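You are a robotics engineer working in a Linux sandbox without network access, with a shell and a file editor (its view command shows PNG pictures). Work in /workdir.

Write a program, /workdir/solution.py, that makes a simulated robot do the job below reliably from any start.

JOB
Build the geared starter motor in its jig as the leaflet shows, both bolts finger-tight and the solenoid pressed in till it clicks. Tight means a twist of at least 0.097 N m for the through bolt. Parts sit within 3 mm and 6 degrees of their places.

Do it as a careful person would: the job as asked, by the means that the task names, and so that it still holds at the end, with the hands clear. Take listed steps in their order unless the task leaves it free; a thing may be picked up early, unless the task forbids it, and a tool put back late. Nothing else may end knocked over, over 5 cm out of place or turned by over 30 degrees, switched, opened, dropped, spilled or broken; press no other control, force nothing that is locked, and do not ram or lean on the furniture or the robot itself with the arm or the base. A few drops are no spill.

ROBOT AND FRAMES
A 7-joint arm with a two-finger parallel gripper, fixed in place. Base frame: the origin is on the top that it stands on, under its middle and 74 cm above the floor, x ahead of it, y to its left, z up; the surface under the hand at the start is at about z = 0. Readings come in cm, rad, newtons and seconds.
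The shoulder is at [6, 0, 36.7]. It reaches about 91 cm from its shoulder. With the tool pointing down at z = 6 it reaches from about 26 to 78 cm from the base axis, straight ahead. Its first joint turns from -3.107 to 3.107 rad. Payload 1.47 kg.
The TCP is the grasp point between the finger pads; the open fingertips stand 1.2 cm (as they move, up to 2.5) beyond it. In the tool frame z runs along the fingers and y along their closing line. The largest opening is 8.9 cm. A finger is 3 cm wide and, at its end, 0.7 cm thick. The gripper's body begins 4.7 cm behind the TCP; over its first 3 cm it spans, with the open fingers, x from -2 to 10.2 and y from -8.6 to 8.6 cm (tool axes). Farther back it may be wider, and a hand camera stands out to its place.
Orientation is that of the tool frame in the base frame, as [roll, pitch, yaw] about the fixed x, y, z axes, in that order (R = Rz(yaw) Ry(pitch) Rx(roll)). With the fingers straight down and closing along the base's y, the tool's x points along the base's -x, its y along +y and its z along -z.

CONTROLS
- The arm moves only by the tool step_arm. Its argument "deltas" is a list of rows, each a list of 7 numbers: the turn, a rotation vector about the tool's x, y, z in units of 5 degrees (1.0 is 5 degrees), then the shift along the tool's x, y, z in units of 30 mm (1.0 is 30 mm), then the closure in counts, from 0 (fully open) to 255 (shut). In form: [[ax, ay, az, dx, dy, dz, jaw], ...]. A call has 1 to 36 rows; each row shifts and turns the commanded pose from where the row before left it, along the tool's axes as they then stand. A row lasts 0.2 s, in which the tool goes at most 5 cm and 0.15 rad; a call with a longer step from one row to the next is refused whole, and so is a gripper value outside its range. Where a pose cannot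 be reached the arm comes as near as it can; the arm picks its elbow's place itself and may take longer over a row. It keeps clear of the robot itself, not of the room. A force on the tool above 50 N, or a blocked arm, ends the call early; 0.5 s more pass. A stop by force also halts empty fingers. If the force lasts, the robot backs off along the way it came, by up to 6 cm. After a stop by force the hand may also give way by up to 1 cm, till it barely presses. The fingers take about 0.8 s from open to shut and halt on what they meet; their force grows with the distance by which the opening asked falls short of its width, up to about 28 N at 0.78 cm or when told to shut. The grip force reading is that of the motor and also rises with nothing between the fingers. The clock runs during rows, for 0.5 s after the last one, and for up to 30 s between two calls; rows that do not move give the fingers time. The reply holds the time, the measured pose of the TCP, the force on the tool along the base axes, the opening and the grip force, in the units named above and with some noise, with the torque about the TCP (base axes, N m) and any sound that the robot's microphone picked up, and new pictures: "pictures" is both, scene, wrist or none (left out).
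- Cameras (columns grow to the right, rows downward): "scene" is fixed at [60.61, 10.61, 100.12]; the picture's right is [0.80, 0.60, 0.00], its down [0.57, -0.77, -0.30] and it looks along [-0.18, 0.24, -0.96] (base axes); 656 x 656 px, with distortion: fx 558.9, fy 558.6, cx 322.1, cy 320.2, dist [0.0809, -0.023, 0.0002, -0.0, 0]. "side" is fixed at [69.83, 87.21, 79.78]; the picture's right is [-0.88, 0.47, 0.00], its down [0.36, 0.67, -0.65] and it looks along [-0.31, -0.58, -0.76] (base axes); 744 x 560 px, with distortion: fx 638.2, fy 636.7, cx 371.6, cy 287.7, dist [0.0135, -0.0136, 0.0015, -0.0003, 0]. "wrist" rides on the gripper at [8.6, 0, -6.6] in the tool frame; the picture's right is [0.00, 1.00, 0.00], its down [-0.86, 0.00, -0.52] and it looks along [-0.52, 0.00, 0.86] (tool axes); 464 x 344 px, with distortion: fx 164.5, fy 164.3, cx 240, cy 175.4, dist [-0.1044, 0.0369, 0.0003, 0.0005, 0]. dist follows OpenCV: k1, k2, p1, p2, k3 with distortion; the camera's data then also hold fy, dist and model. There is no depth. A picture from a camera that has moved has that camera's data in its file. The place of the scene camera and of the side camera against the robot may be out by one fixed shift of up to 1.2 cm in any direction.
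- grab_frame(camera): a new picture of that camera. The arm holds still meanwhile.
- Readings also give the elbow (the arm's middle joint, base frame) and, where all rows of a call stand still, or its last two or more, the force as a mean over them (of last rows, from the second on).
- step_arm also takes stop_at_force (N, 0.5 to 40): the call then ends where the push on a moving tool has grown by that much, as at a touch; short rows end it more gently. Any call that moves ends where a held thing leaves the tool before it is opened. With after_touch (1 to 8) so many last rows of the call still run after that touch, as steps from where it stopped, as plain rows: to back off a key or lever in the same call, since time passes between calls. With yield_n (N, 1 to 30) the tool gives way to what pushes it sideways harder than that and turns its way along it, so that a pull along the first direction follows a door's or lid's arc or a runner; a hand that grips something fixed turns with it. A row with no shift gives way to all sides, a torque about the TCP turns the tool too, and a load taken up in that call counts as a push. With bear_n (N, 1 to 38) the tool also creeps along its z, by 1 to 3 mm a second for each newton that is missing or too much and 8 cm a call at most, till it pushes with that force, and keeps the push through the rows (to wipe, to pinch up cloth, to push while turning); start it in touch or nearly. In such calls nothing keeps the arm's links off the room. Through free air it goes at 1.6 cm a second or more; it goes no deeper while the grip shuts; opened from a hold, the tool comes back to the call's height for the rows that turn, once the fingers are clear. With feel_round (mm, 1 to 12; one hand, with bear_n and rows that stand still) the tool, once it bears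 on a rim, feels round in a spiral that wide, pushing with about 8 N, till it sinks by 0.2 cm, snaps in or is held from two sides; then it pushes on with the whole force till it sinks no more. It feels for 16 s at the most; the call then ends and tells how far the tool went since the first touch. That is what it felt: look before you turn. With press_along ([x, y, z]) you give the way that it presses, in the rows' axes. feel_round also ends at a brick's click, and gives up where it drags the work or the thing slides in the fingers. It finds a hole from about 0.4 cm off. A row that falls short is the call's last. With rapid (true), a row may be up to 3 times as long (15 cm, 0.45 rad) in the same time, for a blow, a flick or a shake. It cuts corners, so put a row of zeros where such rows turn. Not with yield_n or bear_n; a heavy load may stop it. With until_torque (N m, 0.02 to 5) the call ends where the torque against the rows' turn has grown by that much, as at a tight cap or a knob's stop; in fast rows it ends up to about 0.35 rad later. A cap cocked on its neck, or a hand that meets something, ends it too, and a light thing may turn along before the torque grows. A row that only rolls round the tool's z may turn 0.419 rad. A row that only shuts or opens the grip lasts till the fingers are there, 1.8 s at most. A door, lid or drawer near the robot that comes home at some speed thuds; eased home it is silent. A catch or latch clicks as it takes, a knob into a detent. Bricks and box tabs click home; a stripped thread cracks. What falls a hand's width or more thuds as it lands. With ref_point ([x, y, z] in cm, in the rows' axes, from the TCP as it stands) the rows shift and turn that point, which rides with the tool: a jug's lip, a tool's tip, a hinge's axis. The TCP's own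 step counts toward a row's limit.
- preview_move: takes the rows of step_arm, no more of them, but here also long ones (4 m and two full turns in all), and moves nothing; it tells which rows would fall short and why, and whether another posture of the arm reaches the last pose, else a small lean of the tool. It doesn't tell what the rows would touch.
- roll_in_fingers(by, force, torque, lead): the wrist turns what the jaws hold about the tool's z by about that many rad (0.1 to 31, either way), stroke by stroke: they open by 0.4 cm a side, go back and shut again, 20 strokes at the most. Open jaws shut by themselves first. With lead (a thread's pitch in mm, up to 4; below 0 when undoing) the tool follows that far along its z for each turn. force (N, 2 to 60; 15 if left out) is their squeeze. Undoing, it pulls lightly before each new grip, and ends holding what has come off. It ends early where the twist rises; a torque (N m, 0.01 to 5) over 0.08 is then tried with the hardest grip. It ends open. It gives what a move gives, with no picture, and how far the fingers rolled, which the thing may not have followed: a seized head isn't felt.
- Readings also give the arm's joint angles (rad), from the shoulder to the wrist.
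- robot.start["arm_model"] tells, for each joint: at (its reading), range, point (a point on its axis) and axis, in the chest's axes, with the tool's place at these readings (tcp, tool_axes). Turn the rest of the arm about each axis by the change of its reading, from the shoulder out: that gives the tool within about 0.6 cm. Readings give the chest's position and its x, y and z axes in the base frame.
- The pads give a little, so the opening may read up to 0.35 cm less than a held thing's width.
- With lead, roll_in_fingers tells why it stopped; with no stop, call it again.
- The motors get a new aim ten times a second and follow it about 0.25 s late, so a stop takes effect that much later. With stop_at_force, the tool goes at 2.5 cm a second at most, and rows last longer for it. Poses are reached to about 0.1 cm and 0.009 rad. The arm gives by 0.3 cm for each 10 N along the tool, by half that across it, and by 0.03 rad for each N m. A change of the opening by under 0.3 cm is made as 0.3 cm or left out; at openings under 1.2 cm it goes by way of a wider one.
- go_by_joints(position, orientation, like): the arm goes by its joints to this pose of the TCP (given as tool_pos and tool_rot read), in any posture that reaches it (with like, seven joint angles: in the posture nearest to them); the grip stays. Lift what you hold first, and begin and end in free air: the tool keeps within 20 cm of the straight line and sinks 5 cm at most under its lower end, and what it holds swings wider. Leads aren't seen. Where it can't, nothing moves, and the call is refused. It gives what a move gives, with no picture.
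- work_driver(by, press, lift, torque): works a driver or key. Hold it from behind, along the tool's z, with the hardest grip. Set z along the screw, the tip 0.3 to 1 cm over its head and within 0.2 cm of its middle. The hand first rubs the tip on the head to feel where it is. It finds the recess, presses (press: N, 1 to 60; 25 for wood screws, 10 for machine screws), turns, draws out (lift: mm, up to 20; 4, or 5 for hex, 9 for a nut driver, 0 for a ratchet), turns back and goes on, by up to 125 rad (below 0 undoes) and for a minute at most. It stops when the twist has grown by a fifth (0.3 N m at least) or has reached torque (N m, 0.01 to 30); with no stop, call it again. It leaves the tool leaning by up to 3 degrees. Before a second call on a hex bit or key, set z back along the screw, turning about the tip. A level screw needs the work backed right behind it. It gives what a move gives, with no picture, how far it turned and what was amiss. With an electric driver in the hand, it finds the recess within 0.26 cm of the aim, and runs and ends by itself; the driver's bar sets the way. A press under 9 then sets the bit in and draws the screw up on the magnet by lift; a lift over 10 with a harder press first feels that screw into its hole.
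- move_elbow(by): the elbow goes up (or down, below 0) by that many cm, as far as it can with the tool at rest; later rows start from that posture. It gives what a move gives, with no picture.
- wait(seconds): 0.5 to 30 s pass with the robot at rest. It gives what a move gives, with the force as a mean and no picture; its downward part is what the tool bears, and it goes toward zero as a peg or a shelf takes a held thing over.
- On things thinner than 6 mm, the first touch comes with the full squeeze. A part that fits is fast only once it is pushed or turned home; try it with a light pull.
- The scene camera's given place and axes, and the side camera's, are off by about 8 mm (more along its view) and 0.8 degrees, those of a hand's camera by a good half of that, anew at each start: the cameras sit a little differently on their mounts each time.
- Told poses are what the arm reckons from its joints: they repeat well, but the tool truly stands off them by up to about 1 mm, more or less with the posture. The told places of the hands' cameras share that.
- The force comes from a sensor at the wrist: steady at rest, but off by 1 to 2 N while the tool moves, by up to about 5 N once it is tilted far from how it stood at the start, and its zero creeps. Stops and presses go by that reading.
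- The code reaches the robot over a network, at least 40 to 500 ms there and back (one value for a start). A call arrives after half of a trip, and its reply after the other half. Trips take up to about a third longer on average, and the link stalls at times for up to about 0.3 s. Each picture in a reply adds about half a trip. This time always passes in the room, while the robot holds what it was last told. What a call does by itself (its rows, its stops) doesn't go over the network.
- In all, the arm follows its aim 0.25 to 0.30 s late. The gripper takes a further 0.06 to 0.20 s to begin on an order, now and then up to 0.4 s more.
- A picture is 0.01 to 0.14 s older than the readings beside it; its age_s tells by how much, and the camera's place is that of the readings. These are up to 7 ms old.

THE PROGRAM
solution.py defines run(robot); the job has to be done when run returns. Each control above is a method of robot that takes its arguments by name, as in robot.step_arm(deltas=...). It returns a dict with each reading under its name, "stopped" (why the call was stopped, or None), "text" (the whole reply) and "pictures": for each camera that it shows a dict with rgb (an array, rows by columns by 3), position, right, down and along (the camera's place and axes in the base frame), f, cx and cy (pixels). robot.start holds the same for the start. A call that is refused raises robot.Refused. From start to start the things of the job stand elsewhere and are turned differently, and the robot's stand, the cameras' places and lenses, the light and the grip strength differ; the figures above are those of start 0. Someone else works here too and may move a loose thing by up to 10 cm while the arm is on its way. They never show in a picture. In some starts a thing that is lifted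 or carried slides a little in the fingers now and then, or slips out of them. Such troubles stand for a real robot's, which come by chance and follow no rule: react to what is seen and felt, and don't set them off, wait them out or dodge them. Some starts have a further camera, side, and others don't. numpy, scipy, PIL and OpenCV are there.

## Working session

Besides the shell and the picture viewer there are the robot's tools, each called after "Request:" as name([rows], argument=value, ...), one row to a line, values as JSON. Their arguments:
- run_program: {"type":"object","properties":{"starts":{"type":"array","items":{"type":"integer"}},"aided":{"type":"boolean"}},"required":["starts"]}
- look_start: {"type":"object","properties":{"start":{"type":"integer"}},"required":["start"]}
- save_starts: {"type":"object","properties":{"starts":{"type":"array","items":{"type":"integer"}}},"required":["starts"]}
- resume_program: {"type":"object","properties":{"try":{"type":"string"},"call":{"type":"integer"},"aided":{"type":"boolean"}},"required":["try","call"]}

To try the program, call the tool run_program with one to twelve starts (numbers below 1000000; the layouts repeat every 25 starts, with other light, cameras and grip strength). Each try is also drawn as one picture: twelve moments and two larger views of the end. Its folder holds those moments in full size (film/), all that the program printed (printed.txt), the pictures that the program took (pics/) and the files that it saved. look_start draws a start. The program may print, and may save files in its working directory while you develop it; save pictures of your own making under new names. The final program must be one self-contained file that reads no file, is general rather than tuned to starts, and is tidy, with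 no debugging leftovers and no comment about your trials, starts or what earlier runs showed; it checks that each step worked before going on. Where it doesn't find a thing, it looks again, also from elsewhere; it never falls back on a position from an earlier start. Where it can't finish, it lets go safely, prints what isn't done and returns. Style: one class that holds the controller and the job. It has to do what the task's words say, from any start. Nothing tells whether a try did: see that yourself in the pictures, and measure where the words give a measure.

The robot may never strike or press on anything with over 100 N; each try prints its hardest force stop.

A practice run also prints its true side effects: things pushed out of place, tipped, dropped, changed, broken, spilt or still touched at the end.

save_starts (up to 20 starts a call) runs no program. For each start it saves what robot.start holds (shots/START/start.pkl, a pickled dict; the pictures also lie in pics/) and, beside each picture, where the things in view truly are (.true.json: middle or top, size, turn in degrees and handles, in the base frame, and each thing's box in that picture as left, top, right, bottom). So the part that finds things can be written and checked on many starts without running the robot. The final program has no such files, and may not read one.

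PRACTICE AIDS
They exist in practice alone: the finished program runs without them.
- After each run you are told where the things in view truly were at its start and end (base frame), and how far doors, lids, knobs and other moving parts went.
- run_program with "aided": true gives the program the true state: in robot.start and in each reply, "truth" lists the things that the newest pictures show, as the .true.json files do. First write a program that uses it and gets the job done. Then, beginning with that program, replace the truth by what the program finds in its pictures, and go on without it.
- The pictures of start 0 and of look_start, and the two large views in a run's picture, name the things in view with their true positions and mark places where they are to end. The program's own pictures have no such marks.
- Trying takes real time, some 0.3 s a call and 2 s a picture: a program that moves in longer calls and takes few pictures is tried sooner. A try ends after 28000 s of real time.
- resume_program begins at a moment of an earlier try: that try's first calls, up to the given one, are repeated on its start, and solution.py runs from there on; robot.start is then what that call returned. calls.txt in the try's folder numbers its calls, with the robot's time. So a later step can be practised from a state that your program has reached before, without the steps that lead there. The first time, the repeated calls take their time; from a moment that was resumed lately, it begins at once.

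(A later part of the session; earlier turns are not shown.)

```bash
cd /workdir && sed -n 1,420p src/2_job.py
```

```text
# -------------------------------------------------------------------------------- arm

SHOULDER = np.array([6.0, 0.0, 36.7])
CAMERA = np.array([8.6, 0.0, -6.6])
UPPER_ARM, FOREARM, ARM_RADIUS = 29.8, 35.1, 6.0
WIDEST = 8.88
ROLL_LIMIT = 2.7
GIVE = 0.015  # cm for each newton across the tool


def azimuth(point):
    return np.arctan2(point[1] - SHOULDER[1], point[0] - SHOULDER[0])


def jaw_for(opening):
    return int(np.clip(round((WIDEST - opening) / 0.03497), 0, 255))


def pointing_down(point, yaw, lean=0.0):
    """A tool pose with its x along yaw, leaning about the fingers' closing line."""
    return shift(*point) @ turn(z=yaw) @ turn(x=np.pi) @ turn(y=lean)


def polar(tool):
    """Azimuth, radius and height of the tool round the first joint, its yaw and its lean."""
    point = tool[:3, 3]
    local = turn(z=-azimuth(point)) @ tool
    lean = swing(-UP, local[:3, 2])
    return np.r_[azimuth(point), np.linalg.norm(point[:2] - SHOULDER[:2]), point[2],
                 yaw_of(turn(*-lean) @ local), lean]


def from_polar(values):
    return (shift(*SHOULDER[:2]) @ turn(z=values[0]) @ shift(values[1], 0, values[2])
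            @ turn(*values[4:]) @ pointing_down((0, 0, 0), values[3]))


def wrist_of(tool):
    inward = unit(apply(inverse(tool), SHOULDER) * (1, 1, 0))
    return apply(tool, 7.6 * inward - 24.7 * UP)


def forearm_of(tool):
    """Points along the forearm from the wrist on, with the elbow up."""
    inward = apply(turn(*swing(-UP, tool[:3, 2])), -heading(azimuth(tool[:3, 3])))
    wrist = apply(tool, -24.7 * UP) + 7.6 * inward
    back, span = unit(SHOULDER - wrist), np.linalg.norm(SHOULDER - wrist)
    angle = np.arccos(min((span ** 2 + FOREARM ** 2 - UPPER_ARM ** 2) / (2 * span * FOREARM), 1))
    return wrist + np.outer(np.arange(0, 25, 6), apply(turn(*angle * unit(np.cross(back, UP))), back))


def roll_of(tool):
    """How far the last joint is turned from its middle, with the elbow up."""
    x, y, _ = apply(inverse(tool), SHOULDER)
    return max(abs(np.arctan2(y, -x)), abs(polar(tool)[3]))


def reachable(tool):
    return 14.0 < np.linalg.norm(wrist_of(tool) - SHOULDER) < 64.3 and roll_of(tool) < ROLL_LIMIT


def roll_cost(tool):
    roll = roll_of(tool)
    return 0.1 * roll + max(roll - 1.9, 0)


def raised(pose, by):
    return shift(z=by) @ pose


def ways_out(tool):
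    """The directions in which the fingers slide off a part: nearly straight up, or lengthwise."""
    return [unit(UP - tool[2, 1] * tool[:3, 1]), -tool[:3, 2]]


def room_over_bench(hand, tool):
    """The hand's gap to the bench; the fingertips may come far nearer than the rest."""
    heights = apply(tool, hand.points)[:, 2]
    return min(10 * heights.min() - 0.5, heights[hand.points[:, 2] < -2.5].min() - 0.5)


def room_for(hand, tool, things, limit):
    """The least gap round the hand and the forearm in a pose of the tool, up to a limit."""
    room = room_over_bench(hand, tool)
    if room < 0:
        return room
    forearm, furniture = forearm_of(tool), [thing for thing in things if thing.model is not STAND]
    return min(room, room_round([Thing(hand, tool)], things, limit), forearm[0, 2] - ARM_RADIUS,
               clearance(forearm, furniture, limit + ARM_RADIUS) - ARM_RADIUS)


# -------------------------------------------------------------------------------- job

# folds: the turns by which a part is the same in its place (0: round)
# width, flats: its width between the fingers, and the directions in which they may close
# tips, offset: the fingertips' height over its foot, and its place along the fingers' width
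# seat, lead: the height of its foot in the jig, and from how far over that it is guided
Part = namedtuple('Part', 'name model folds width flats tips offset seat lead fallen')
# For a part that has fallen over:
# waist, ends: a grip across it (height, width) and one along it (height, width, depth)
# tilt, rights: the tilt at which it lies, and the tilt from which it comes to stand by itself
# slides: from how far over its seat it slides in by itself
Fallen = namedtuple('Fallen', 'waist ends tilt rights slides')
SQUARE, HEXAGON, ROUND = (np.arange(n) * 2 * np.pi / n for n in (4, 6, 24))
PARTS = {part.name: part for part in (
    Part('drive shaft', SHAFT, 3, 4.3, None, 5.25, 0.0, 1.0, 5.0,
         Fallen((5.6, 4.3), (5.6, 0.75, -1.7), 1.31, 0.0, 2.0)),
    *[Part(f'planet gear {n}', PLANET, 0, 1.6, None, 0.2, offset, 7.0, 1.0,
           Fallen((0.5, 1.6), (0.5, 1.0, 0.45), np.pi / 2, 0.7, 0.0))
      for n, offset in ((1, 0.0), (2, 0.7), (3, 0.7))],
    Part('ring gear', RING, 0, 5.35, None, 0.7, 0.0, DECK, 2.0,
         Fallen((1.2, 5.35), (1.2, 2.4, -1.2), np.pi / 2, 0.8, 0.0)),
    Part('gear shield', SHIELD, 0, 2.2, None, 0.58, 0.0, 8.1, 0.3,
         Fallen((0.28, 5.35), None, np.pi, 1.4, 0.0)),
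    Part('armature', ARMATURE, 0, 2.2, None, 7.0, 0.0, 7.0, 2.5,
         Fallen((5.0, 4.0), (5.45, 6.1, -0.58), np.pi / 2, 0.0, 0.0)),
    Part('field casing', CASING, 0, 6.2, None, 5.8, 0.0, DECK, 10.8,
         Fallen((4.5, 6.2), (4.1, 8.2, -1.8), np.pi / 2, 0.3, 0.0)),
    Part('brush plate', BRUSH_PLATE, 4, 4.8, SQUARE, 0.48, 0.0, 14.2, 2.6,
         Fallen((0.15, 6.15), None, np.pi, 1.37, 0.0)),
    Part('end cover', COVER, 2, 2.2, None, 2.25, 0.0, 14.5, 2.3,
         Fallen((0.9, 6.2), None, np.pi, 1.3, 0.0)),
    *[Part(f'through bolt {n}', BOLT, 0, 1.2, HEXAGON, 11.75, 0.0, 5.6, 11.0,
           Fallen((9.7, 0.6), (12.03, 1.15, -0.38), 1.53, 0.0, 6.0)) for n in (1, 2)],
    Part('solenoid', SOLENOID, 2, 4.0, None, 4.0, -0.4, 4.8, 1.2,
         Fallen((3.8, 4.0), (3.95, 4.9, -1.05), np.pi / 2, 0.06, 0.0)))}
BOLTS = [PARTS['through bolt 1'], PARTS['through bolt 2']]
ON_BENCH = [PARTS[name] for name in ('end cover', 'brush plate', 'gear shield', 'field casing',
                                     'ring gear', 'drive shaft', 'planet gear 3')]
IN_RACKS = [(ARMATURE, (16.96, 5.32, 2.7)), (SOLENOID, (16.96, -10.28, 4.1)),
            (BOLT, (26.46, 2.22, 0.0)), (BOLT, (26.46, -4.18, 0.0))]
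BENCH = (-41, -27.5), (46, 18)
PLATE_TOP = 0.8
CARRY_HEIGHT = 9.8
BOLT_SINKS = 0.35
THREAD_LENGTH = 0.6
PITCH_MM = 1.0
ADVANCE = PITCH_MM / 10 / (2 * np.pi)
TIGHT_TORQUE = 0.16
LEAST_TORQUE = 0.12
PROBES = [*(0.09 * heading(SQUARE + 0.4)), *(0.2 * heading(HEXAGON)), *(0.37 * heading(ROUND[1::3]))]

Sighting = namedtuple('Sighting', 'model pose score')
# tool: the tool's pose in the part's frame; pivot: the height on the part that is pinched
# way: the direction from which the hand comes
Grip = namedtuple('Grip', 'tool width opening pivot usual cost way', defaults=[UP])
# short: how far over that pose the part is let go
Goal = namedtuple('Goal', 'pose short')


def period_of(part):
    """The turn after which a part looks the same; 0 if it is round."""
    count = part.folds or (0 if part.flats is None else len(part.flats))
    return 2 * np.pi / count if count else 0.0


def lie_of(part, pose):
    """How far a part is tilted from standing; the gears stand either way up."""
    tilt = tilt_of(pose)
    return min(tilt, np.pi - tilt) if part.model is PLANET or part.model is RING else tilt


def in_seat(part, seat, pose):
    """Whether a part is in its seat. A bolt only has to stand in the cover: turning draws it in."""
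    error = inverse(seat) @ pose
    if part.model is BOLT:
        x, y, z = apply(error, part.lead * UP) - part.lead * UP
        return np.hypot(x, y) < 0.4 and -0.35 < z < 0.7 and tilt_of(error) < 0.13
    off = np.linalg.norm(middle_of(Thing(part.model, pose)) - middle_of(Thing(part.model, seat)))
    spin = wrap(yaw_of(error), period_of(part)) if part.folds else 0.0
    return off < 0.3 and lie_of(part, error) < 0.08 and abs(spin) < 0.08


def usual_grips(part):
    """The grips from over a part that stands. Leaning fingers take it with their lower corner."""
    yaws = SQUARE[1::2] if part.model is SOLENOID else ROUND if part.flats is None else part.flats
    for degrees in (0, 6, 12, 18, 24, 30, 35, 40, 45, 50, 56):
        for lean in {np.radians(degrees), -np.radians(degrees)}:
            along = part.offset if degrees < 10 else -np.sign(lean) * min(1.35, 0.9 + degrees / 80)
            height = part.tips + abs(np.sin(lean)) * (1.5 + np.sign(lean) * along)
            for yaw in yaws:
                tool = pointing_down(height * UP, yaw, lean) @ shift(-along, 0, -fingertip(part.width))
                yield Grip(tool, part.width, part.width + 1.6, part.tips + 0.4, True, 3 * abs(lean))


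def other_grips(part, pose):
    """The grips across a part's waist and on its ends, from all sides that face up.
    The cheapest share the lean evenly between taking the part and holding it upright."""
    up, (waist, ends, *_) = pose[2, :3], part.fallen
    level = np.arctan2(up[1], up[0])
    pads = [(0, 1.2), (0, 0.75), (0.7, 0.8), (0, 0.4), (1.1, 0.45), (1.3, 0.25)]
    ways = [(turn(z=yaw), *waist, pads) for yaw in (SQUARE[::2] if part.model is COVER else level + ROUND)]
    if ends:
        ways += [(turn(z=level) @ turn(x=angle), *ends[:2], [(0, ends[2]), (0.9, ends[2])])
                 for angle in SQUARE[1::2]]
    for (frame, height, width, places), lean in itertools.product(ways, np.arange(64) * np.pi / 32):
        centred = shift(z=height) @ frame @ pointing_down((0, 0, 0), 0, lean)
        x, y, z = up @ centred[:3, :3]
        if z > -0.48 or abs(y) > 0.45:
            continue
        cost = np.arccos(min(-z, 1)) ** 2 + lie_of(part, centred @ turn(x=np.pi)) ** 2 + 2 * abs(y)
        for (rank, (along, depth)), spare in itertools.product(enumerate(places), (1.6, 0.8)):
            tool = centred @ shift(np.copysign(along, x), 0, depth - fingertip(width))
            yield Grip(tool, width, min(width + spare, WIDEST), height, False, cost + rank / 5 + 3 - spare)


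def squared(part, grip, in_hand):
    """A part's pose in the tool frame once the closing fingers have centred and aligned it."""
    pinch, axis = apply(in_hand, grip.pivot * UP), in_hand[:3, 2]
    aligned = unit(axis * ((0, 1, 0) if abs(axis[1]) > 0.7 else (1, 0, 1)))
    in_hand = shift(y=-pinch[1]) @ turn_about(pinch, swing(axis, aligned)) @ in_hand
    if grip.usual and part.flats is not None:
        return in_hand @ turn(z=wrap(yaw_of(inverse(in_hand)), period_of(part)))
    return in_hand


class Trouble(Exception):
    """A step did not work."""


class StarterBuilder:
    """Moves the arm, keeps track of the things on the bench and does the job."""

    def __init__(self, robot):
        self.robot = robot
        self.jaw = 0
        self.mount = np.eye(4)
        self.jig = None
        self.fixed = [Thing(STAND, np.eye(4))]
        self.loose = []
        self.built = {}
        self.hints = []
        self.tried_grasps = []
        self.first_pictures = {}
        self.held = self.hold = self.in_hand = self.taken_from = None
        self.knocked = self.tight = self.clicked = False
        self.note(robot.start)

    # ---- moving

    def note(self, reply, aim=None):
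        """Takes in a reply. Rows count from the pose last asked for, which the arm only meets
        to within its joints' steps, so that pose is kept up from the rows and the readings."""
        self.reply = reply
        self.tool = shift(*reply['tool_pos'])
        self.tool[:3, :3] = Rotation.from_euler('xyz', reply['tool_rot']).as_matrix()
        self.opening = reply['grip_width']
        self.clicked |= any(sound in str(reply.get('heard')) for sound in ('snap', 'click'))
        if aim is None or np.linalg.norm(self.tool[:3, 3] - aim[:3, 3]) > 0.25:
            self.aim, self.free_moves = self.tool, 0
        elif aim is not self.aim:
            self.free_moves += 1
            self.aim = between(aim, self.tool, max(1 / self.free_moves, 0.25))
        return reply

    def still(self, count=1, **options):
        reply = self.robot.step_arm(deltas=[[0, 0, 0, 0, 0, 0, self.jaw]] * count, **options)
        return self.note(reply, None if 'bear_n' in options else self.aim)

    def follow(self, path, speed=18.0, **options):
        """Goes through the poses in straight lines. Returns whether it got to the end."""
        poses = [self.aim]
        for pose in path:
            last = poses[-1]
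            count = int(max(np.linalg.norm(pose[:3, 3] - last[:3, 3]) / (0.2 * speed),
                            np.linalg.norm(spin_of(inverse(last) @ pose)) / 0.14)) + 1
            poses += [between(last, pose, (i + 1) / count) for i in range(count)]
        while len(poses) > 1:
            leg, poses = [self.aim] + poses[1:37], poses[36:]
            steps = [inverse(a) @ b for a, b in zip(leg, leg[1:])]
            rows = [[*(np.degrees(spin_of(step)) / 5).tolist(), *(step[:3, 3] / 3).tolist(), self.jaw]
                    for step in steps]
            reply = self.robot.step_arm(deltas=rows, **options)
            self.note(reply, None if reply['stopped'] else leg[-1])
            if reply['stopped'] or 'out of reach' in reply['text']:
                return False
        return True

    def route(self, goal):
        """Poses that lead over everything known to stand on the bench, up to over the goal."""
        start, end = polar(self.tool), polar(goal)
        change = end - start
        length = np.hypot(change[0] * max(start[1], end[1]), change[1])
        spin = abs(change[0] + change[3]) + np.linalg.norm(change[4:])
        if length < 0.6 and spin < 0.08:
            return []
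        movers, things = self.movers(), self.things('held') + self.hints
        path = [from_polar(values) for values in
                np.linspace(start, end, int(max(length / 3, spin / 0.13)) + 2)]
        heights = np.array([self.free_height(pose, movers, things) for pose in path])
        heights = np.max([heights, np.r_[heights[1:], 0], np.r_[0, heights[:-1]]], 0)
        heights = np.maximum(heights, np.linspace(start[2], end[2], len(path)))
        heights = np.minimum(np.maximum.accumulate(heights), np.maximum.accumulate(heights[::-1])[::-1])
        return [raised(pose, height - pose[2, 3]) for pose, height in zip(path, heights)]

    def travel(self, goal, tries=2):
        """Goes to a pose. Where the arm gets in its own way, it reaches out and lifts its elbow."""
        path = self.route(goal) + [goal]
        for leg in np.array_split(path, len(path) // (10 * tries) + 1):
            if self.follow(leg):
                self.keep_elbow_up()
                continue
            if not self.reply['stopped']:
                angle, _, height, *turns = polar(self.tool)
                self.follow(self.route(from_polar([angle, 44, height + 2, *turns])))
                self.keep_elbow_up(0.0)
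                if tries > 1:
                    return self.travel(goal, tries - 1)
            raise Trouble('the arm was stopped on its way')

    def rise(self, by):
        goal = raised(self.aim, by)
        if not any(self.follow([raised(self.aim, 0.5), goal], 5.0) for _ in range(3)):
            raise Trouble('the hand does not come up')

    def keep_elbow_up(self, slack=0.4):
        along = unit(wrist_of(self.tool) - SHOULDER)
        aside, elbow = unit(np.cross(UP, along)), self.reply['elbow'] - SHOULDER
        if abs(np.arctan2(elbow @ aside, elbow @ np.cross(along, aside))) > slack:
            with suppress(self.robot.Refused):
                self.note(self.robot.move_elbow(by=30), self.aim.copy())

    @staticmethod
    def free_height(tool, movers, things):
        def carried():
            return [Thing(shape, tool @ pose) for shape, pose in movers]

        tool = raised(tool, CARRY_HEIGHT - points_of(carried())[:, 2].min())
        while tool[2, 3] < 40 and room_round(carried(), things, 1.6) < 1.5:
            tool = raised(tool, 1.0)
        return tool[2, 3]

    def movers(self):
        """The hand and what it holds, in the tool frame."""
        hand = [Thing(hand_model(self.opening), np.eye(4))]
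        return hand + [Thing(self.held.model, self.in_hand)] if self.held else hand

    def grip(self, opening):
        self.jaw = jaw_for(opening)
        self.still(2)

    def unwind(self):
        """Takes up the plain posture, high over the jig."""
        angle = float(azimuth(self.jig[:3, 3]))
        pose = from_polar([angle, 39, 34, 0, 0, 0, 0])
        self.travel(pose)
        with suppress(self.robot.Refused):
            self.note(self.robot.go_by_joints(
                position=pose[:3, 3].tolist(), like=[angle, 0, 0, 2.2, 0, 1, 0],
                orientation=Rotation.from_matrix(pose[:3, :3]).as_euler('xyz').tolist()))

    # ---- seeing

    def things(self, *but):
        """Everything known on the bench and in the hand, but for those named or given."""
        things = {name: Thing(PARTS[name].model, self.jig @ pose) for name, pose in self.built.items()}
        if self.jig is not None:
            things['jig'] = Thing(JIG, self.jig)
        if self.held:
            things['held'] = Thing(self.held.model, self.tool @ self.in_hand)
        names = [item for item in but if isinstance(item, str)]
        return (self.fixed + [thing for name, thing in things.items() if name not in names]
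                + [Thing(*seen[:2]) for seen in self.loose if all(seen is not item for item in but)])

    def forget(self, sighting):
        self.loose = [seen for seen in self.loose if seen is not sighting]

    def look(self):
        picture = self.still(pictures='wrist')['pictures']['wrist']
        fingers = Thing(Model(hand_prisms(self.opening), None, None), self.tool)
        return make_view(picture, self.mount, [fingers])

    def look_at(self, point, yaw, distance=10.0):
        """A view of a point from as near as the open hand safely gets; None if it gets nowhere."""
        hand, things, outward = hand_model(WIDEST), self.things() + self.hints, azimuth(point)
        for further in range(0, 25, 3):
            for lean in (0.0, 0.25, -0.25, 0.5, 0.75):
                pose = (turn_about(point, lean * heading(outward - np.pi / 2))
                        @ pointing_down(point + (distance + further) * UP, outward + yaw))
                if (pose[2, 3] > CARRY_HEIGHT + 1 and reachable(pose) and reachable(raised(pose, 6))
                        and room_for(hand, pose, things, 3.0) > 2.5):
                    self.jaw = 0
                    with suppress(Trouble):
                        self.travel(pose)
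                        return self.look()
                    return None
        return None

    def overview(self, camera='scene'):
        return make_view(self.robot.grab_frame(camera=camera)['pictures'][camera])

    @staticmethod
    def spot_jig(view, poses, radius):
        best = Fit(None, 0.68)
        end_for_end = turn_about(JIG.prisms[1].centre, np.pi * UP)
        for rough in colour_search(view, JIG, poses, radius, count=2):
            for pose in (rough.pose, rough.pose @ end_for_end):
                pose = scan_level(view, Thing(JIG, pose), [], 1.0)
                fit = fit_pose([view], Thing(JIG, pose), [], [2, 2, 2, 0, 0, 0.2], (6, 4, 3, 2, 1.5, 1.5))
                if rough.score > 0.4 and fit.score > best.score:
                    best = fit
        return best.pose

    def find_jig(self):
        """Finds the jig with the scene camera, swinging the arm aside if it is in the way."""
        self.follow([raised(self.tool, max(0, 36 - self.tool[2, 3]))])
        poses = [shift(30, 0) @ turn(z=a) @ shift(0, 1.8) for a in np.arange(36) * np.pi / 18]
        for angle in (None, -0.9, 0.9, 0.0):
            if angle is not None:
                self.travel(from_polar([angle, 28, 38, 0, 0, 0, 0]))
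            self.jig = self.spot_jig(self.overview(), poses, 65)
            if self.jig is not None:
                self.jig[2, 3] = 0
                return
        raise Trouble('the jig was not found')

    def calibrate_hand_camera(self):
        """Looks at the jig from all round to learn how the hand's camera sits on its mount."""
```

```bash
cd /workdir && sed -n 421,820p src/2_job.py
```

```text
        def over_jig(yaw, height, back):
            yaw += azimuth(self.jig[:3, 3])
            return pointing_down(apply(self.jig, (0, -2, height)) - back * heading(yaw), yaw)

        self.unwind()
        self.park()
        self.first_pictures = {camera: self.overview(camera).image
                               for camera in self.robot.start['pictures'] if camera != 'wrist'}
        view = self.aligned_overview()
        self.fixed[1:] = [Thing(RACKS, self.jig), self.find_leaflet(view)]
        self.loose = [Sighting(shape, self.jig @ shift(*place), 0.9) for shape, place in IN_RACKS]
        self.survey(view, self.bench_centres())
        views, hand = [], hand_model(self.opening)
        for yaw, height, back in ((2.1, 22, 2), (2.1, 13, 5), (0.7, 13, 0), (0, 22, 6),
                                  (-0.7, 13, 5), (-2.1, 13, 0), (-2.1, 22, 6)):
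            pose = over_jig(yaw, height, back)
            while pose[2, 3] < 36 and room_round([Thing(hand, pose)], self.things(), 4.0) < 3.5:
                pose = raised(pose, 1.0)
            self.travel(pose)
            view = self.look()
            seen = self.spot_jig(view, [self.jig], 5)
            if seen is not None:
                views.append((view, seen))
        if len(views) < 4:
            raise Trouble('the hand camera does not see the jig')
        self.mount, jig, error = calibrate(views, self.jig, [])
        if error > 0.6:
            raise Trouble('the views of the jig do not agree')
        correction = jig @ inverse(self.jig)
        self.jig = jig
        self.outward = azimuth(jig[:3, 3]) - yaw_of(jig)
        self.loose = [seen._replace(pose=correction @ seen.pose) for seen in self.loose]
        self.fixed[1:] = [Thing(shape, correction @ pose) for shape, pose in self.fixed[1:]]

    def park(self, aside=0.0):
        """Draws the arm back out of the scene camera's view of the bench."""
        self.travel(from_polar([azimuth(self.jig[:3, 3]) + aside, 24, 38, 0, 0, 0, 0]))

    def aligned_overview(self, camera='scene'):
        """A picture from a fixed camera, whose place is corrected by where it shows the jig."""
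        view = self.overview(camera)
        seen = self.spot_jig(view, [self.jig], 5)
        return view if seen is None else view._replace(pose=self.jig @ inverse(seen) @ view.pose)

    def find_leaflet(self, view):
        poses = [self.jig @ shift(0, 16) @ turn(z=a) @ turn(x=LEAFLET_SLOPE)
                 for a in np.radians(np.arange(-24, 25, 4))]
        pose = colour_search(view, LEAFLET, poses, 18)[0].pose
        line = np.arange(-2, 2.1, 0.25)
        turns = [turn_about(pose[:3, 3], (0, 0, a)) for a in np.arange(-0.16, 0.16, 0.01)]
        moves = [shift(x, y) @ spin for spin in turns for x in line for y in line]
        return Thing(LEAFLET, edge_scan(view, Thing(LEAFLET, pose), [], moves))

    def candidates(self, view, part, pose, radius, others, count):
        """Places round a pose where the view seems to show the part standing, the likeliest first."""
        period = period_of(part)
        poses = [pose @ turn(z=a) for a in np.arange(0, max(period, 0.1), 0.27)]
        found = []
        for rough in colour_search(view, part.model, poses, radius, others, count):
            if rough.score < 0.35:
                continue
            if apart(rough.pose, pose) > 3:
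                rough = colour_search(view, part.model, [rough.pose], 3, others)[0]
            foot = rough.pose[:3, 3]
            floor, sight = self.floor_at(foot), foot - view.pose[:3, 3]
            near = shift(*sight * (floor - foot[2]) / sight[2]) @ rough.pose
            near = scan_level(view, Thing(part.model, near), others, 0.4)
            if period:
                near = scan_yaw(view, Thing(part.model, near), others, period)
            fit = fit_pose([view], Thing(part.model, near), others,
                           [1, 1, 0.02, 0, 0, 0.3 * bool(period)], (2.5, 1.5, 1.5))
            if fit.score > (0.62 if view.hand else 0.5) and fit.score * rough.score > 0.3:
                found.append(Sighting(part.model, raised(fit.pose, floor - fit.pose[2, 3]),
                                      fit.score * rough.score + bool(view.hand)))
        return sorted(found, key=lambda seen: -seen.score)

    def on_bench(self, point, margin=0.0):
        local = apply(inverse(self.jig), point)[:2]
        return (local + margin > BENCH[0]).all() and (local - margin < BENCH[1]).all()

    def floor_at(self, point):
        """The height on which a part comes to rest there: the bench's or that of the jig's plate."""
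        plate = JIG.prisms[1]
        local = apply(inverse(self.jig), point) * (1, 1, 0)
        return PLATE_TOP * (local @ plate.planes.T <= plate.reach).all()

    def bench_centres(self):
        """The centres of squares of 22 cm that cover the bench."""
        line = range(-66, 67, 22)
        centres = [self.jig[:3, 3] * (1, 1, 0) + (x, y, 0) for x in line for y in line]
        return [centre for centre in centres if self.on_bench(centre, 12)]

    def missing(self, part):
        """How many parts of that kind are neither in the jig nor known to be anywhere."""
        return (sum(other.model is part.model and other.name not in self.built for other in PARTS.values())
                - sum(seen.model is part.model for seen in self.loose))

    def survey(self, view, centres):
        """Notes the parts that a view shows standing on the bench and that are not known yet."""
        for part in ON_BENCH:
            known = [seen for seen in self.loose if seen.model is part.model]
            count, others = self.missing(part) + len(known), self.things(*known)
            found = [seen for centre in centres if count for seen in
                     self.candidates(view, part, shift(*centre[:2]), 11.5, others, count + 1)]
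            for seen in sorted(found, key=lambda seen: -seen.score):
                foot = seen.pose[:3, 3]
                if count and self.on_bench(foot) and clearance(foot[None] + 0.4 * UP, others) > 0.3:
                    others.append(Thing(*seen[:2]))
                    count -= 1
                    if all(apart(seen.pose, old.pose) > 1.5 for old in known):
                        self.loose.append(seen)

    def confirm(self, view, part, old):
        """Renews a sighting from near by, or drops it if the part is not there."""
        self.forget(old)
        thing, others, period = Thing(*old[:2]), self.things(), period_of(part)
        if self.stands_free(old):
            self.loose += self.candidates(view, part, old.pose, 2.5, others, 1)
            return
        fit = fit_pose([view], thing._replace(pose=scan_level(view, thing, others, 0.2)), others,
                       [0.1, 0.1, 0.02, 0, 0, 0.1 * bool(period or tilt_of(old.pose) > 0.1)])
        racked = any(shape is old.model and apart(old.pose, self.jig @ shift(*place)) < 0.4
                     for shape, place in IN_RACKS)
        if fit.score > 0.35:
            self.loose.append(Sighting(part.model, fit.pose, max(1 + fit.score, old.score)))
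        elif racked or share_in_view(view, thing, others) < 0.3:
            self.loose.append(old._replace(score=max(1.3, old.score)))

    @staticmethod
    def stands_free(seen):
        return (any(part.model is seen.model for part in ON_BENCH)
                and seen.pose[2, 3] < PLATE_TOP + 0.1 and tilt_of(seen.pose) < 0.01)

    def review(self, view, centre):
        """Brings what is known of the loose parts round a place up to date."""
        for old in sorted(self.loose, key=lambda seen: -height_of(seen.model)):
            if (self.stands_free(old) and 1 < apart(old.pose, centre) < 14
                    and share_in_view(view, Thing(*old[:2]), self.things(old)) > 0.7):
                self.confirm(view, next(part for part in ON_BENCH if part.model is old.model), old)
        self.survey(view, [centre[:3, 3]])

    def see_jig(self, view):
        """Takes the jig's pose as it appears from the arm's present posture."""
        fit = fit_pose([view], Thing(JIG, self.jig), self.things('jig'), [0.2, 0.2, 0.2, 0, 0, 0.01])
        if fit.score < 0.5:
            raise Trouble('the jig is not seen in its place')
        self.jig = fit.pose

    def see_built(self, view, part):
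        """The pose of a part that is in the jig, in the jig's frame."""
        thing = Thing(part.model, self.jig @ self.built[part.name])
        others = self.things(part.name)
        if part.model is BOLT:
            if sample(view.maps[OCHRE], project(view, apply(thing.pose, [[12.6 * UP]]))) < 0.5:
                return Fit(self.built[part.name], 0.0)
            thing = Thing(BOLT_HEAD, thing.pose)
            thing = thing._replace(pose=edge_scan(view, thing, others, [shift(z=z / 10) for z in range(7)]))
            thing = thing._replace(pose=scan_yaw(view, thing, others, period_of(part)))
        fit = fit_pose([view], thing, others, [0.1, 0.1, 0.2, 0.02, 0.02, 0.1 * bool(period_of(part))],
                       (4, 3, 2, 1.5, 1.5))
        return Fit(inverse(self.jig) @ fit.pose, fit.score)

    def see_carrier(self, view):
        """The turn of the drive shaft, which spins freely with the planets on it."""
        names = list(self.built)
        shaft = self.built['drive shaft']
        planets = [disc(0.82, 6.0, 7.0, BRASS, at=(inverse(shaft) @ self.built[name])[:2, 3])
                   for name in names[1:]]
        shape, others = model(*SHAFT.prisms, *planets), self.things(*names)
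        spun = scan_yaw(view, Thing(shape, self.jig @ shaft @ turn(z=-0.54)), others, 1.1)
        kept, spun = (fit_pose([view], Thing(shape, pose), others, [0.02, 0.02, 0.01, 0, 0, 0.05],
                               (2, 1.5, 1.5)) for pose in (self.jig @ shaft, spun))
        fit = spun if spun.score > max(kept.score + 0.1, 0.72) else kept
        return turn(z=yaw_of(inverse(self.jig @ shaft) @ fit.pose) * (fit.score > 0.55))

    # ---- looking for what is missing

    def traces_of(self, part, view, centres, earlier=None):
        known = [points_of([thing]) for thing in self.things('jig') if thing.model is not RACKS]
        if not view.hand:
            cube = ARM_RADIUS * np.array(list(itertools.product((-1.2, 1.2), repeat=3)))
            known += [np.vstack([cube + self.reply['elbow'], cube + end])
                      for end in (SHOULDER, wrist_of(self.tool))]
            known.append(apply(self.tool, hand_model(WIDEST).points))
        supports = [thing for thing in self.things() if thing.model is RACKS or thing.model is JIG]
        return traces(view, part.model, centres, known, supports, earlier)[:2]

    def leads(self, part):
        """Points at which a part may be: where it was last, where the fixed cameras show
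        something new, and then wherever any camera shows its colours."""
        hints = [middle_of(hint) for hint in self.hints]
        yield from (point for point in hints if np.linalg.norm((point - self.tool[:3, 3])[:2]) < 7)
        centres = sorted(self.bench_centres(), key=lambda centre: np.linalg.norm(centre - self.tool[:3, 3]))
        for aside in (0.0, -0.9, 0.9):
            self.park(aside)
            new, old = [], []
            for camera, earlier in self.first_pictures.items():
                view = self.aligned_overview(camera)
                if camera == 'scene' and not aside:
                    self.fixed[2] = self.find_leaflet(view)
                new += self.traces_of(part, view, centres, earlier)
                old += self.traces_of(part, view, centres)
            yield from new[:1] + hints + old[:1] + new[1:] + old[1:]
        for centre in centres:
            view = self.look_at(centre, 0.0, 16.0)
            if view is not None:
                yield from self.traces_of(part, view, [centre])

    def search(self, part):
        tried = []
        for point in self.leads(part):
            if all(np.linalg.norm(point - other) > 3 for other in tried):
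                tried.append(point)
                if self.inspect(part, point):
                    self.hints = []
                    return True
        return False

    def vantage(self, point):
        """The place over which the hand's camera, turned to any side, sees a point best."""
        things, targets = self.things(), point + heading(HEXAGON)

        def hidden(aside):
            eyes = point + aside + CAMERA[0] * heading(HEXAGON) + 20 * UP
            return np.linalg.norm(aside) / 40 + np.mean(
                [cast(things, eye, unit(targets - eye))[0] < np.linalg.norm(targets - eye, axis=1)
                 for eye in eyes])

        return point + min([np.zeros(3), *(10 * heading(ROUND[::2]))], key=hidden)

    def inspect(self, part, point):
        """Looks at a place from three sides and notes the part if it is there."""
        place = self.vantage(point) if point[2] < 4 else point
        views = [self.look_at(place, yaw) for yaw in np.copysign(2.1, polar(self.tool)[3]) * np.r_[1, 0, -1]]
        views, seat = [view for view in views if view is not None], self.seat_of(part)
        guesses = [pose for pose in (self.jig @ seat, *(hint.pose for hint in self.hints))
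                   if np.linalg.norm(middle_of(Thing(part.model, pose)) - point) < 7]
        if len(views) < 2:
            return False
        pose = find_any_way_up(views, part.model, period_of(part), point, guesses, self.things())
        if pose is None:
            return False
        pose = self.settled(part, pose)
        if in_seat(part, self.jig @ seat, pose):
            self.built[part.name] = seat
        else:
            self.loose.append(Sighting(part.model, pose, 3.0))
        return True

    def settled(self, part, pose):
        """The pose made upright and put on the bench, where it is nearly so."""
        middle, axis = middle_of(Thing(part.model, pose)), pose[:3, 2]
        if tilt_of(pose) > lie_of(part, pose):
            pose, axis = turn_about(middle, np.pi * pose[:3, 0]) @ pose, -axis
        if tilt_of(pose) < 0.25 / np.ptp(part.model.points, axis=0).max():
            pose = turn_about(middle, swing(axis, UP)) @ pose
        points = apply(pose, part.model.points)
        gap = min(point[2] - self.floor_at(point) for point in points)
        return raised(pose, -gap) if abs(gap) < 0.22 else pose

    # ---- picking up

    def seat_of(self, part):
        """Where the part belongs, in the jig's frame."""
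        number = int(part.name[-1]) - 1 if part.name[-1].isdigit() else 0
        x = y = 0.0
        if part.model is PLANET:
            outward = heading(self.outward)
            x, y, _ = PINS[np.argsort(-PINS @ outward)[number]]
        elif part.model is BOLT:
            x = BOLT_SPAN * (1 - 2 * number)
        elif part.model is SOLENOID:
            y = SOCKET_Y
        return shift(x, y, part.seat)

    def plan_place(self, part, grip, in_hand, things):
        """The part's seat in the jig's frame, turned so that the hand has the most room."""
        seat, hand, count = self.seat_of(part), hand_model(max(grip.width, 1.2) + 0.8), part.folds or 24
        for short in np.arange(0, 0.1 + part.fallen.slides * (not grip.usual), 0.5):
            best = Fit(None, -np.inf)
            for angle in np.arange(count) * 2 * np.pi / count:
                tool = self.jig @ seat @ turn(z=angle) @ inverse(in_hand)
                if reachable(raised(tool, short)) and reachable(raised(tool, part.lead + 2)):
                    room = room_for(hand, raised(tool, short + 0.25), things, 1.0)
                    score = room + 2 * min(room, 0.3) - 0.15 * roll_cost(tool)
                    if room > (0.1 if grip.usual else 0.5) and score > best.score:
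                        best = Fit(seat @ turn(z=angle), score)
            if best.pose is not None:
                return Goal(best.pose, short)
        return None

    def free_spots(self, things):
        """Places on the bench with much room round them and at a handy distance from the arm."""
        def merit(spot):
            handy = 0.4 * min(8 - abs(np.linalg.norm(spot[:2] - SHOULDER[:2]) - 45), 0)
            return clearance(spot + np.outer((0.5, 6.0), UP), things, 12.0) + handy

        spots = apply(self.jig, [(x, y, 0) for x in range(-32, 41, 4) for y in range(-18, 7, 4)]) * (1, 1, 0)
        return sorted(spots, key=merit, reverse=True)[:8]

    @staticmethod
    def plan_rest(part, grip, in_hand, things, spots, tilt):
        """Where to put a part on the bench so that it comes to rest with the given tilt."""
        def miss(lean):
            return abs(lie_of(part, pointing_down((0, 0, 0), 0, lean) @ in_hand) - tilt)

        hand, slack = hand_model(grip.width), 0.3 if tilt else part.fallen.rights
        leans = wrap(np.arctan2(in_hand[0, 2], -in_hand[2, 2]) + np.arange(128) * np.pi / 64)
        for off, lean in sorted((miss(lean) + abs(lean) / 50, lean) for lean in leans[abs(leans) < 1.15]):
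            tool, short = pointing_down((0, 0, 0), 0, lean), 1.5 * (off > 0.9)
            height = -apply(tool @ in_hand, part.model.points)[:, 2].min()
            if off > slack or room_over_bench(hand, raised(tool, height + short)) < 0.1:
                continue
            for spot, yaw in itertools.product(spots, (1.4, -1.4, 0.7, -0.7, 0.0)):
                tool = pointing_down(spot + height * UP, azimuth(spot) + yaw, lean)
                if (reachable(tool) and reachable(raised(tool, 12))
                        and room_for(hand, raised(tool, short + 1), things, 1.5) > 1
                        and clearance(apply(tool @ in_hand, part.model.points), things) > 1.5):
                    return Goal(tool @ in_hand, short)
        return None

    def plan_grasp(self, part, seen):
        """The best grip on a loose part, and whether it takes the part straight into the jig.
        If none does, it is one for standing the part on the bench, or else for laying it there."""
        things = self.things(seen)
        spots, yaw_now = self.free_spots(things), polar(self.tool)[3]

        def room_along(way, hand, tool):
            room = np.inf
            for distance in (0, 1.5, 3, 6, 9):
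                pose = shift(*distance * way) @ tool
                room = min(room, room_for(hand, pose, things, 1.5) if reachable(raised(pose, 4)) else 0)
                if room < 0.1:
                    break
            return room

        @lru_cache(None)
        def merit(number):
            grip = grips[number]
            tool, closed = seen.pose @ grip.tool, hand_model(grip.width + 0.3)
            room = room_over_bench(hand_model(grip.width), tool)
            near = things if grip.usual else things + [Thing(*seen[:2])]
            if room < 0.1 or not reachable(tool) or room_round([Thing(closed, tool)], near, 0.1) < 0.03:
                return -np.inf
            rooms = ((room_along(way, hand_model(grip.opening), tool), way) for way in ways_out(tool))
            on_way, way = next((option for option in rooms if option[0] >= 0.1), (-np.inf, UP))
            grips[number], room = grip._replace(way=way), min(room, on_way)
            eye = apply(tool, CAMERA)
            sight = apply(seen.pose, grip.pivot * UP) - eye
            hidden = cast(things, eye, unit(sight[None]), 0.7)[0][0] < np.linalg.norm(sight) - 1.5
            return (room + 4 * min(room, 0.5) - grip.cost - roll_cost(tool) - 0.8 * hidden
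                    - 0.1 * abs(polar(tool)[3] - yaw_now)
                    - sum(apart(tool, old) < 2 and np.linalg.norm(spin_of(inverse(old) @ tool)) < 0.4
                          for old in self.tried_grasps))

        def best_grip(serves):
            best, most = None, -np.inf
            for number in np.argsort([grip.cost for grip in grips]):
                if 3.5 - grips[number].cost > most and merit(number) > most and serves(grips[number]):
                    best, most = grips[number], merit(number)
            return best

        def goes_in(grip):
            return ((grip.usual or not part.fallen.rights and grip.tool[2, 2] < -0.4)
                    and self.plan_place(part, grip, inverse(grip.tool), things))

        def rests(tilt):
            return lambda grip: self.plan_rest(part, grip, inverse(grip.tool), things, spots, tilt)

        grips = list(usual_grips(part)) if tilt_of(seen.pose) < 0.6 else []
        chosen = best_grip(goes_in)
        if chosen is None:
            grips += other_grips(part, seen.pose)
            chosen = best_grip(goes_in)
        if chosen is not None:
            return chosen, True
        chosen = part.fallen.rights and best_grip(rests(0.0)) or best_grip(rests(part.fallen.tilt))
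        if chosen is None:
            raise Trouble(f'the hand cannot get at the {part.name}')
        return chosen, False

    def choose(self, part):
        """The likeliest of the loose parts of that kind that the hand can take, and its plan."""
        options = [seen for seen in self.loose if seen.model is part.model]
        options.sort(key=lambda seen: apart(seen.pose, self.tool) / 10 * (seen.score > 1) - 4 * seen.score)
        for seen in options:
            with suppress(Trouble):
                return seen, *self.plan_grasp(part, seen)
        for seen in options:
            self.doubt(seen)
        raise Trouble(f'no {part.name} is seen where the hand gets at it')

    def doubt(self, seen):
        """Has a part looked for anew, beginning where it seemed to be."""
        self.forget(seen)
        self.hints.append(Thing(*seen[:2]))

    def hover(self, seen, grip):
        grasp, top = seen.pose @ grip.tool, points_of([seen[:2]])[:, 2].max()
        low = apply(grasp, fingertip(grip.width) * UP)[2]
```

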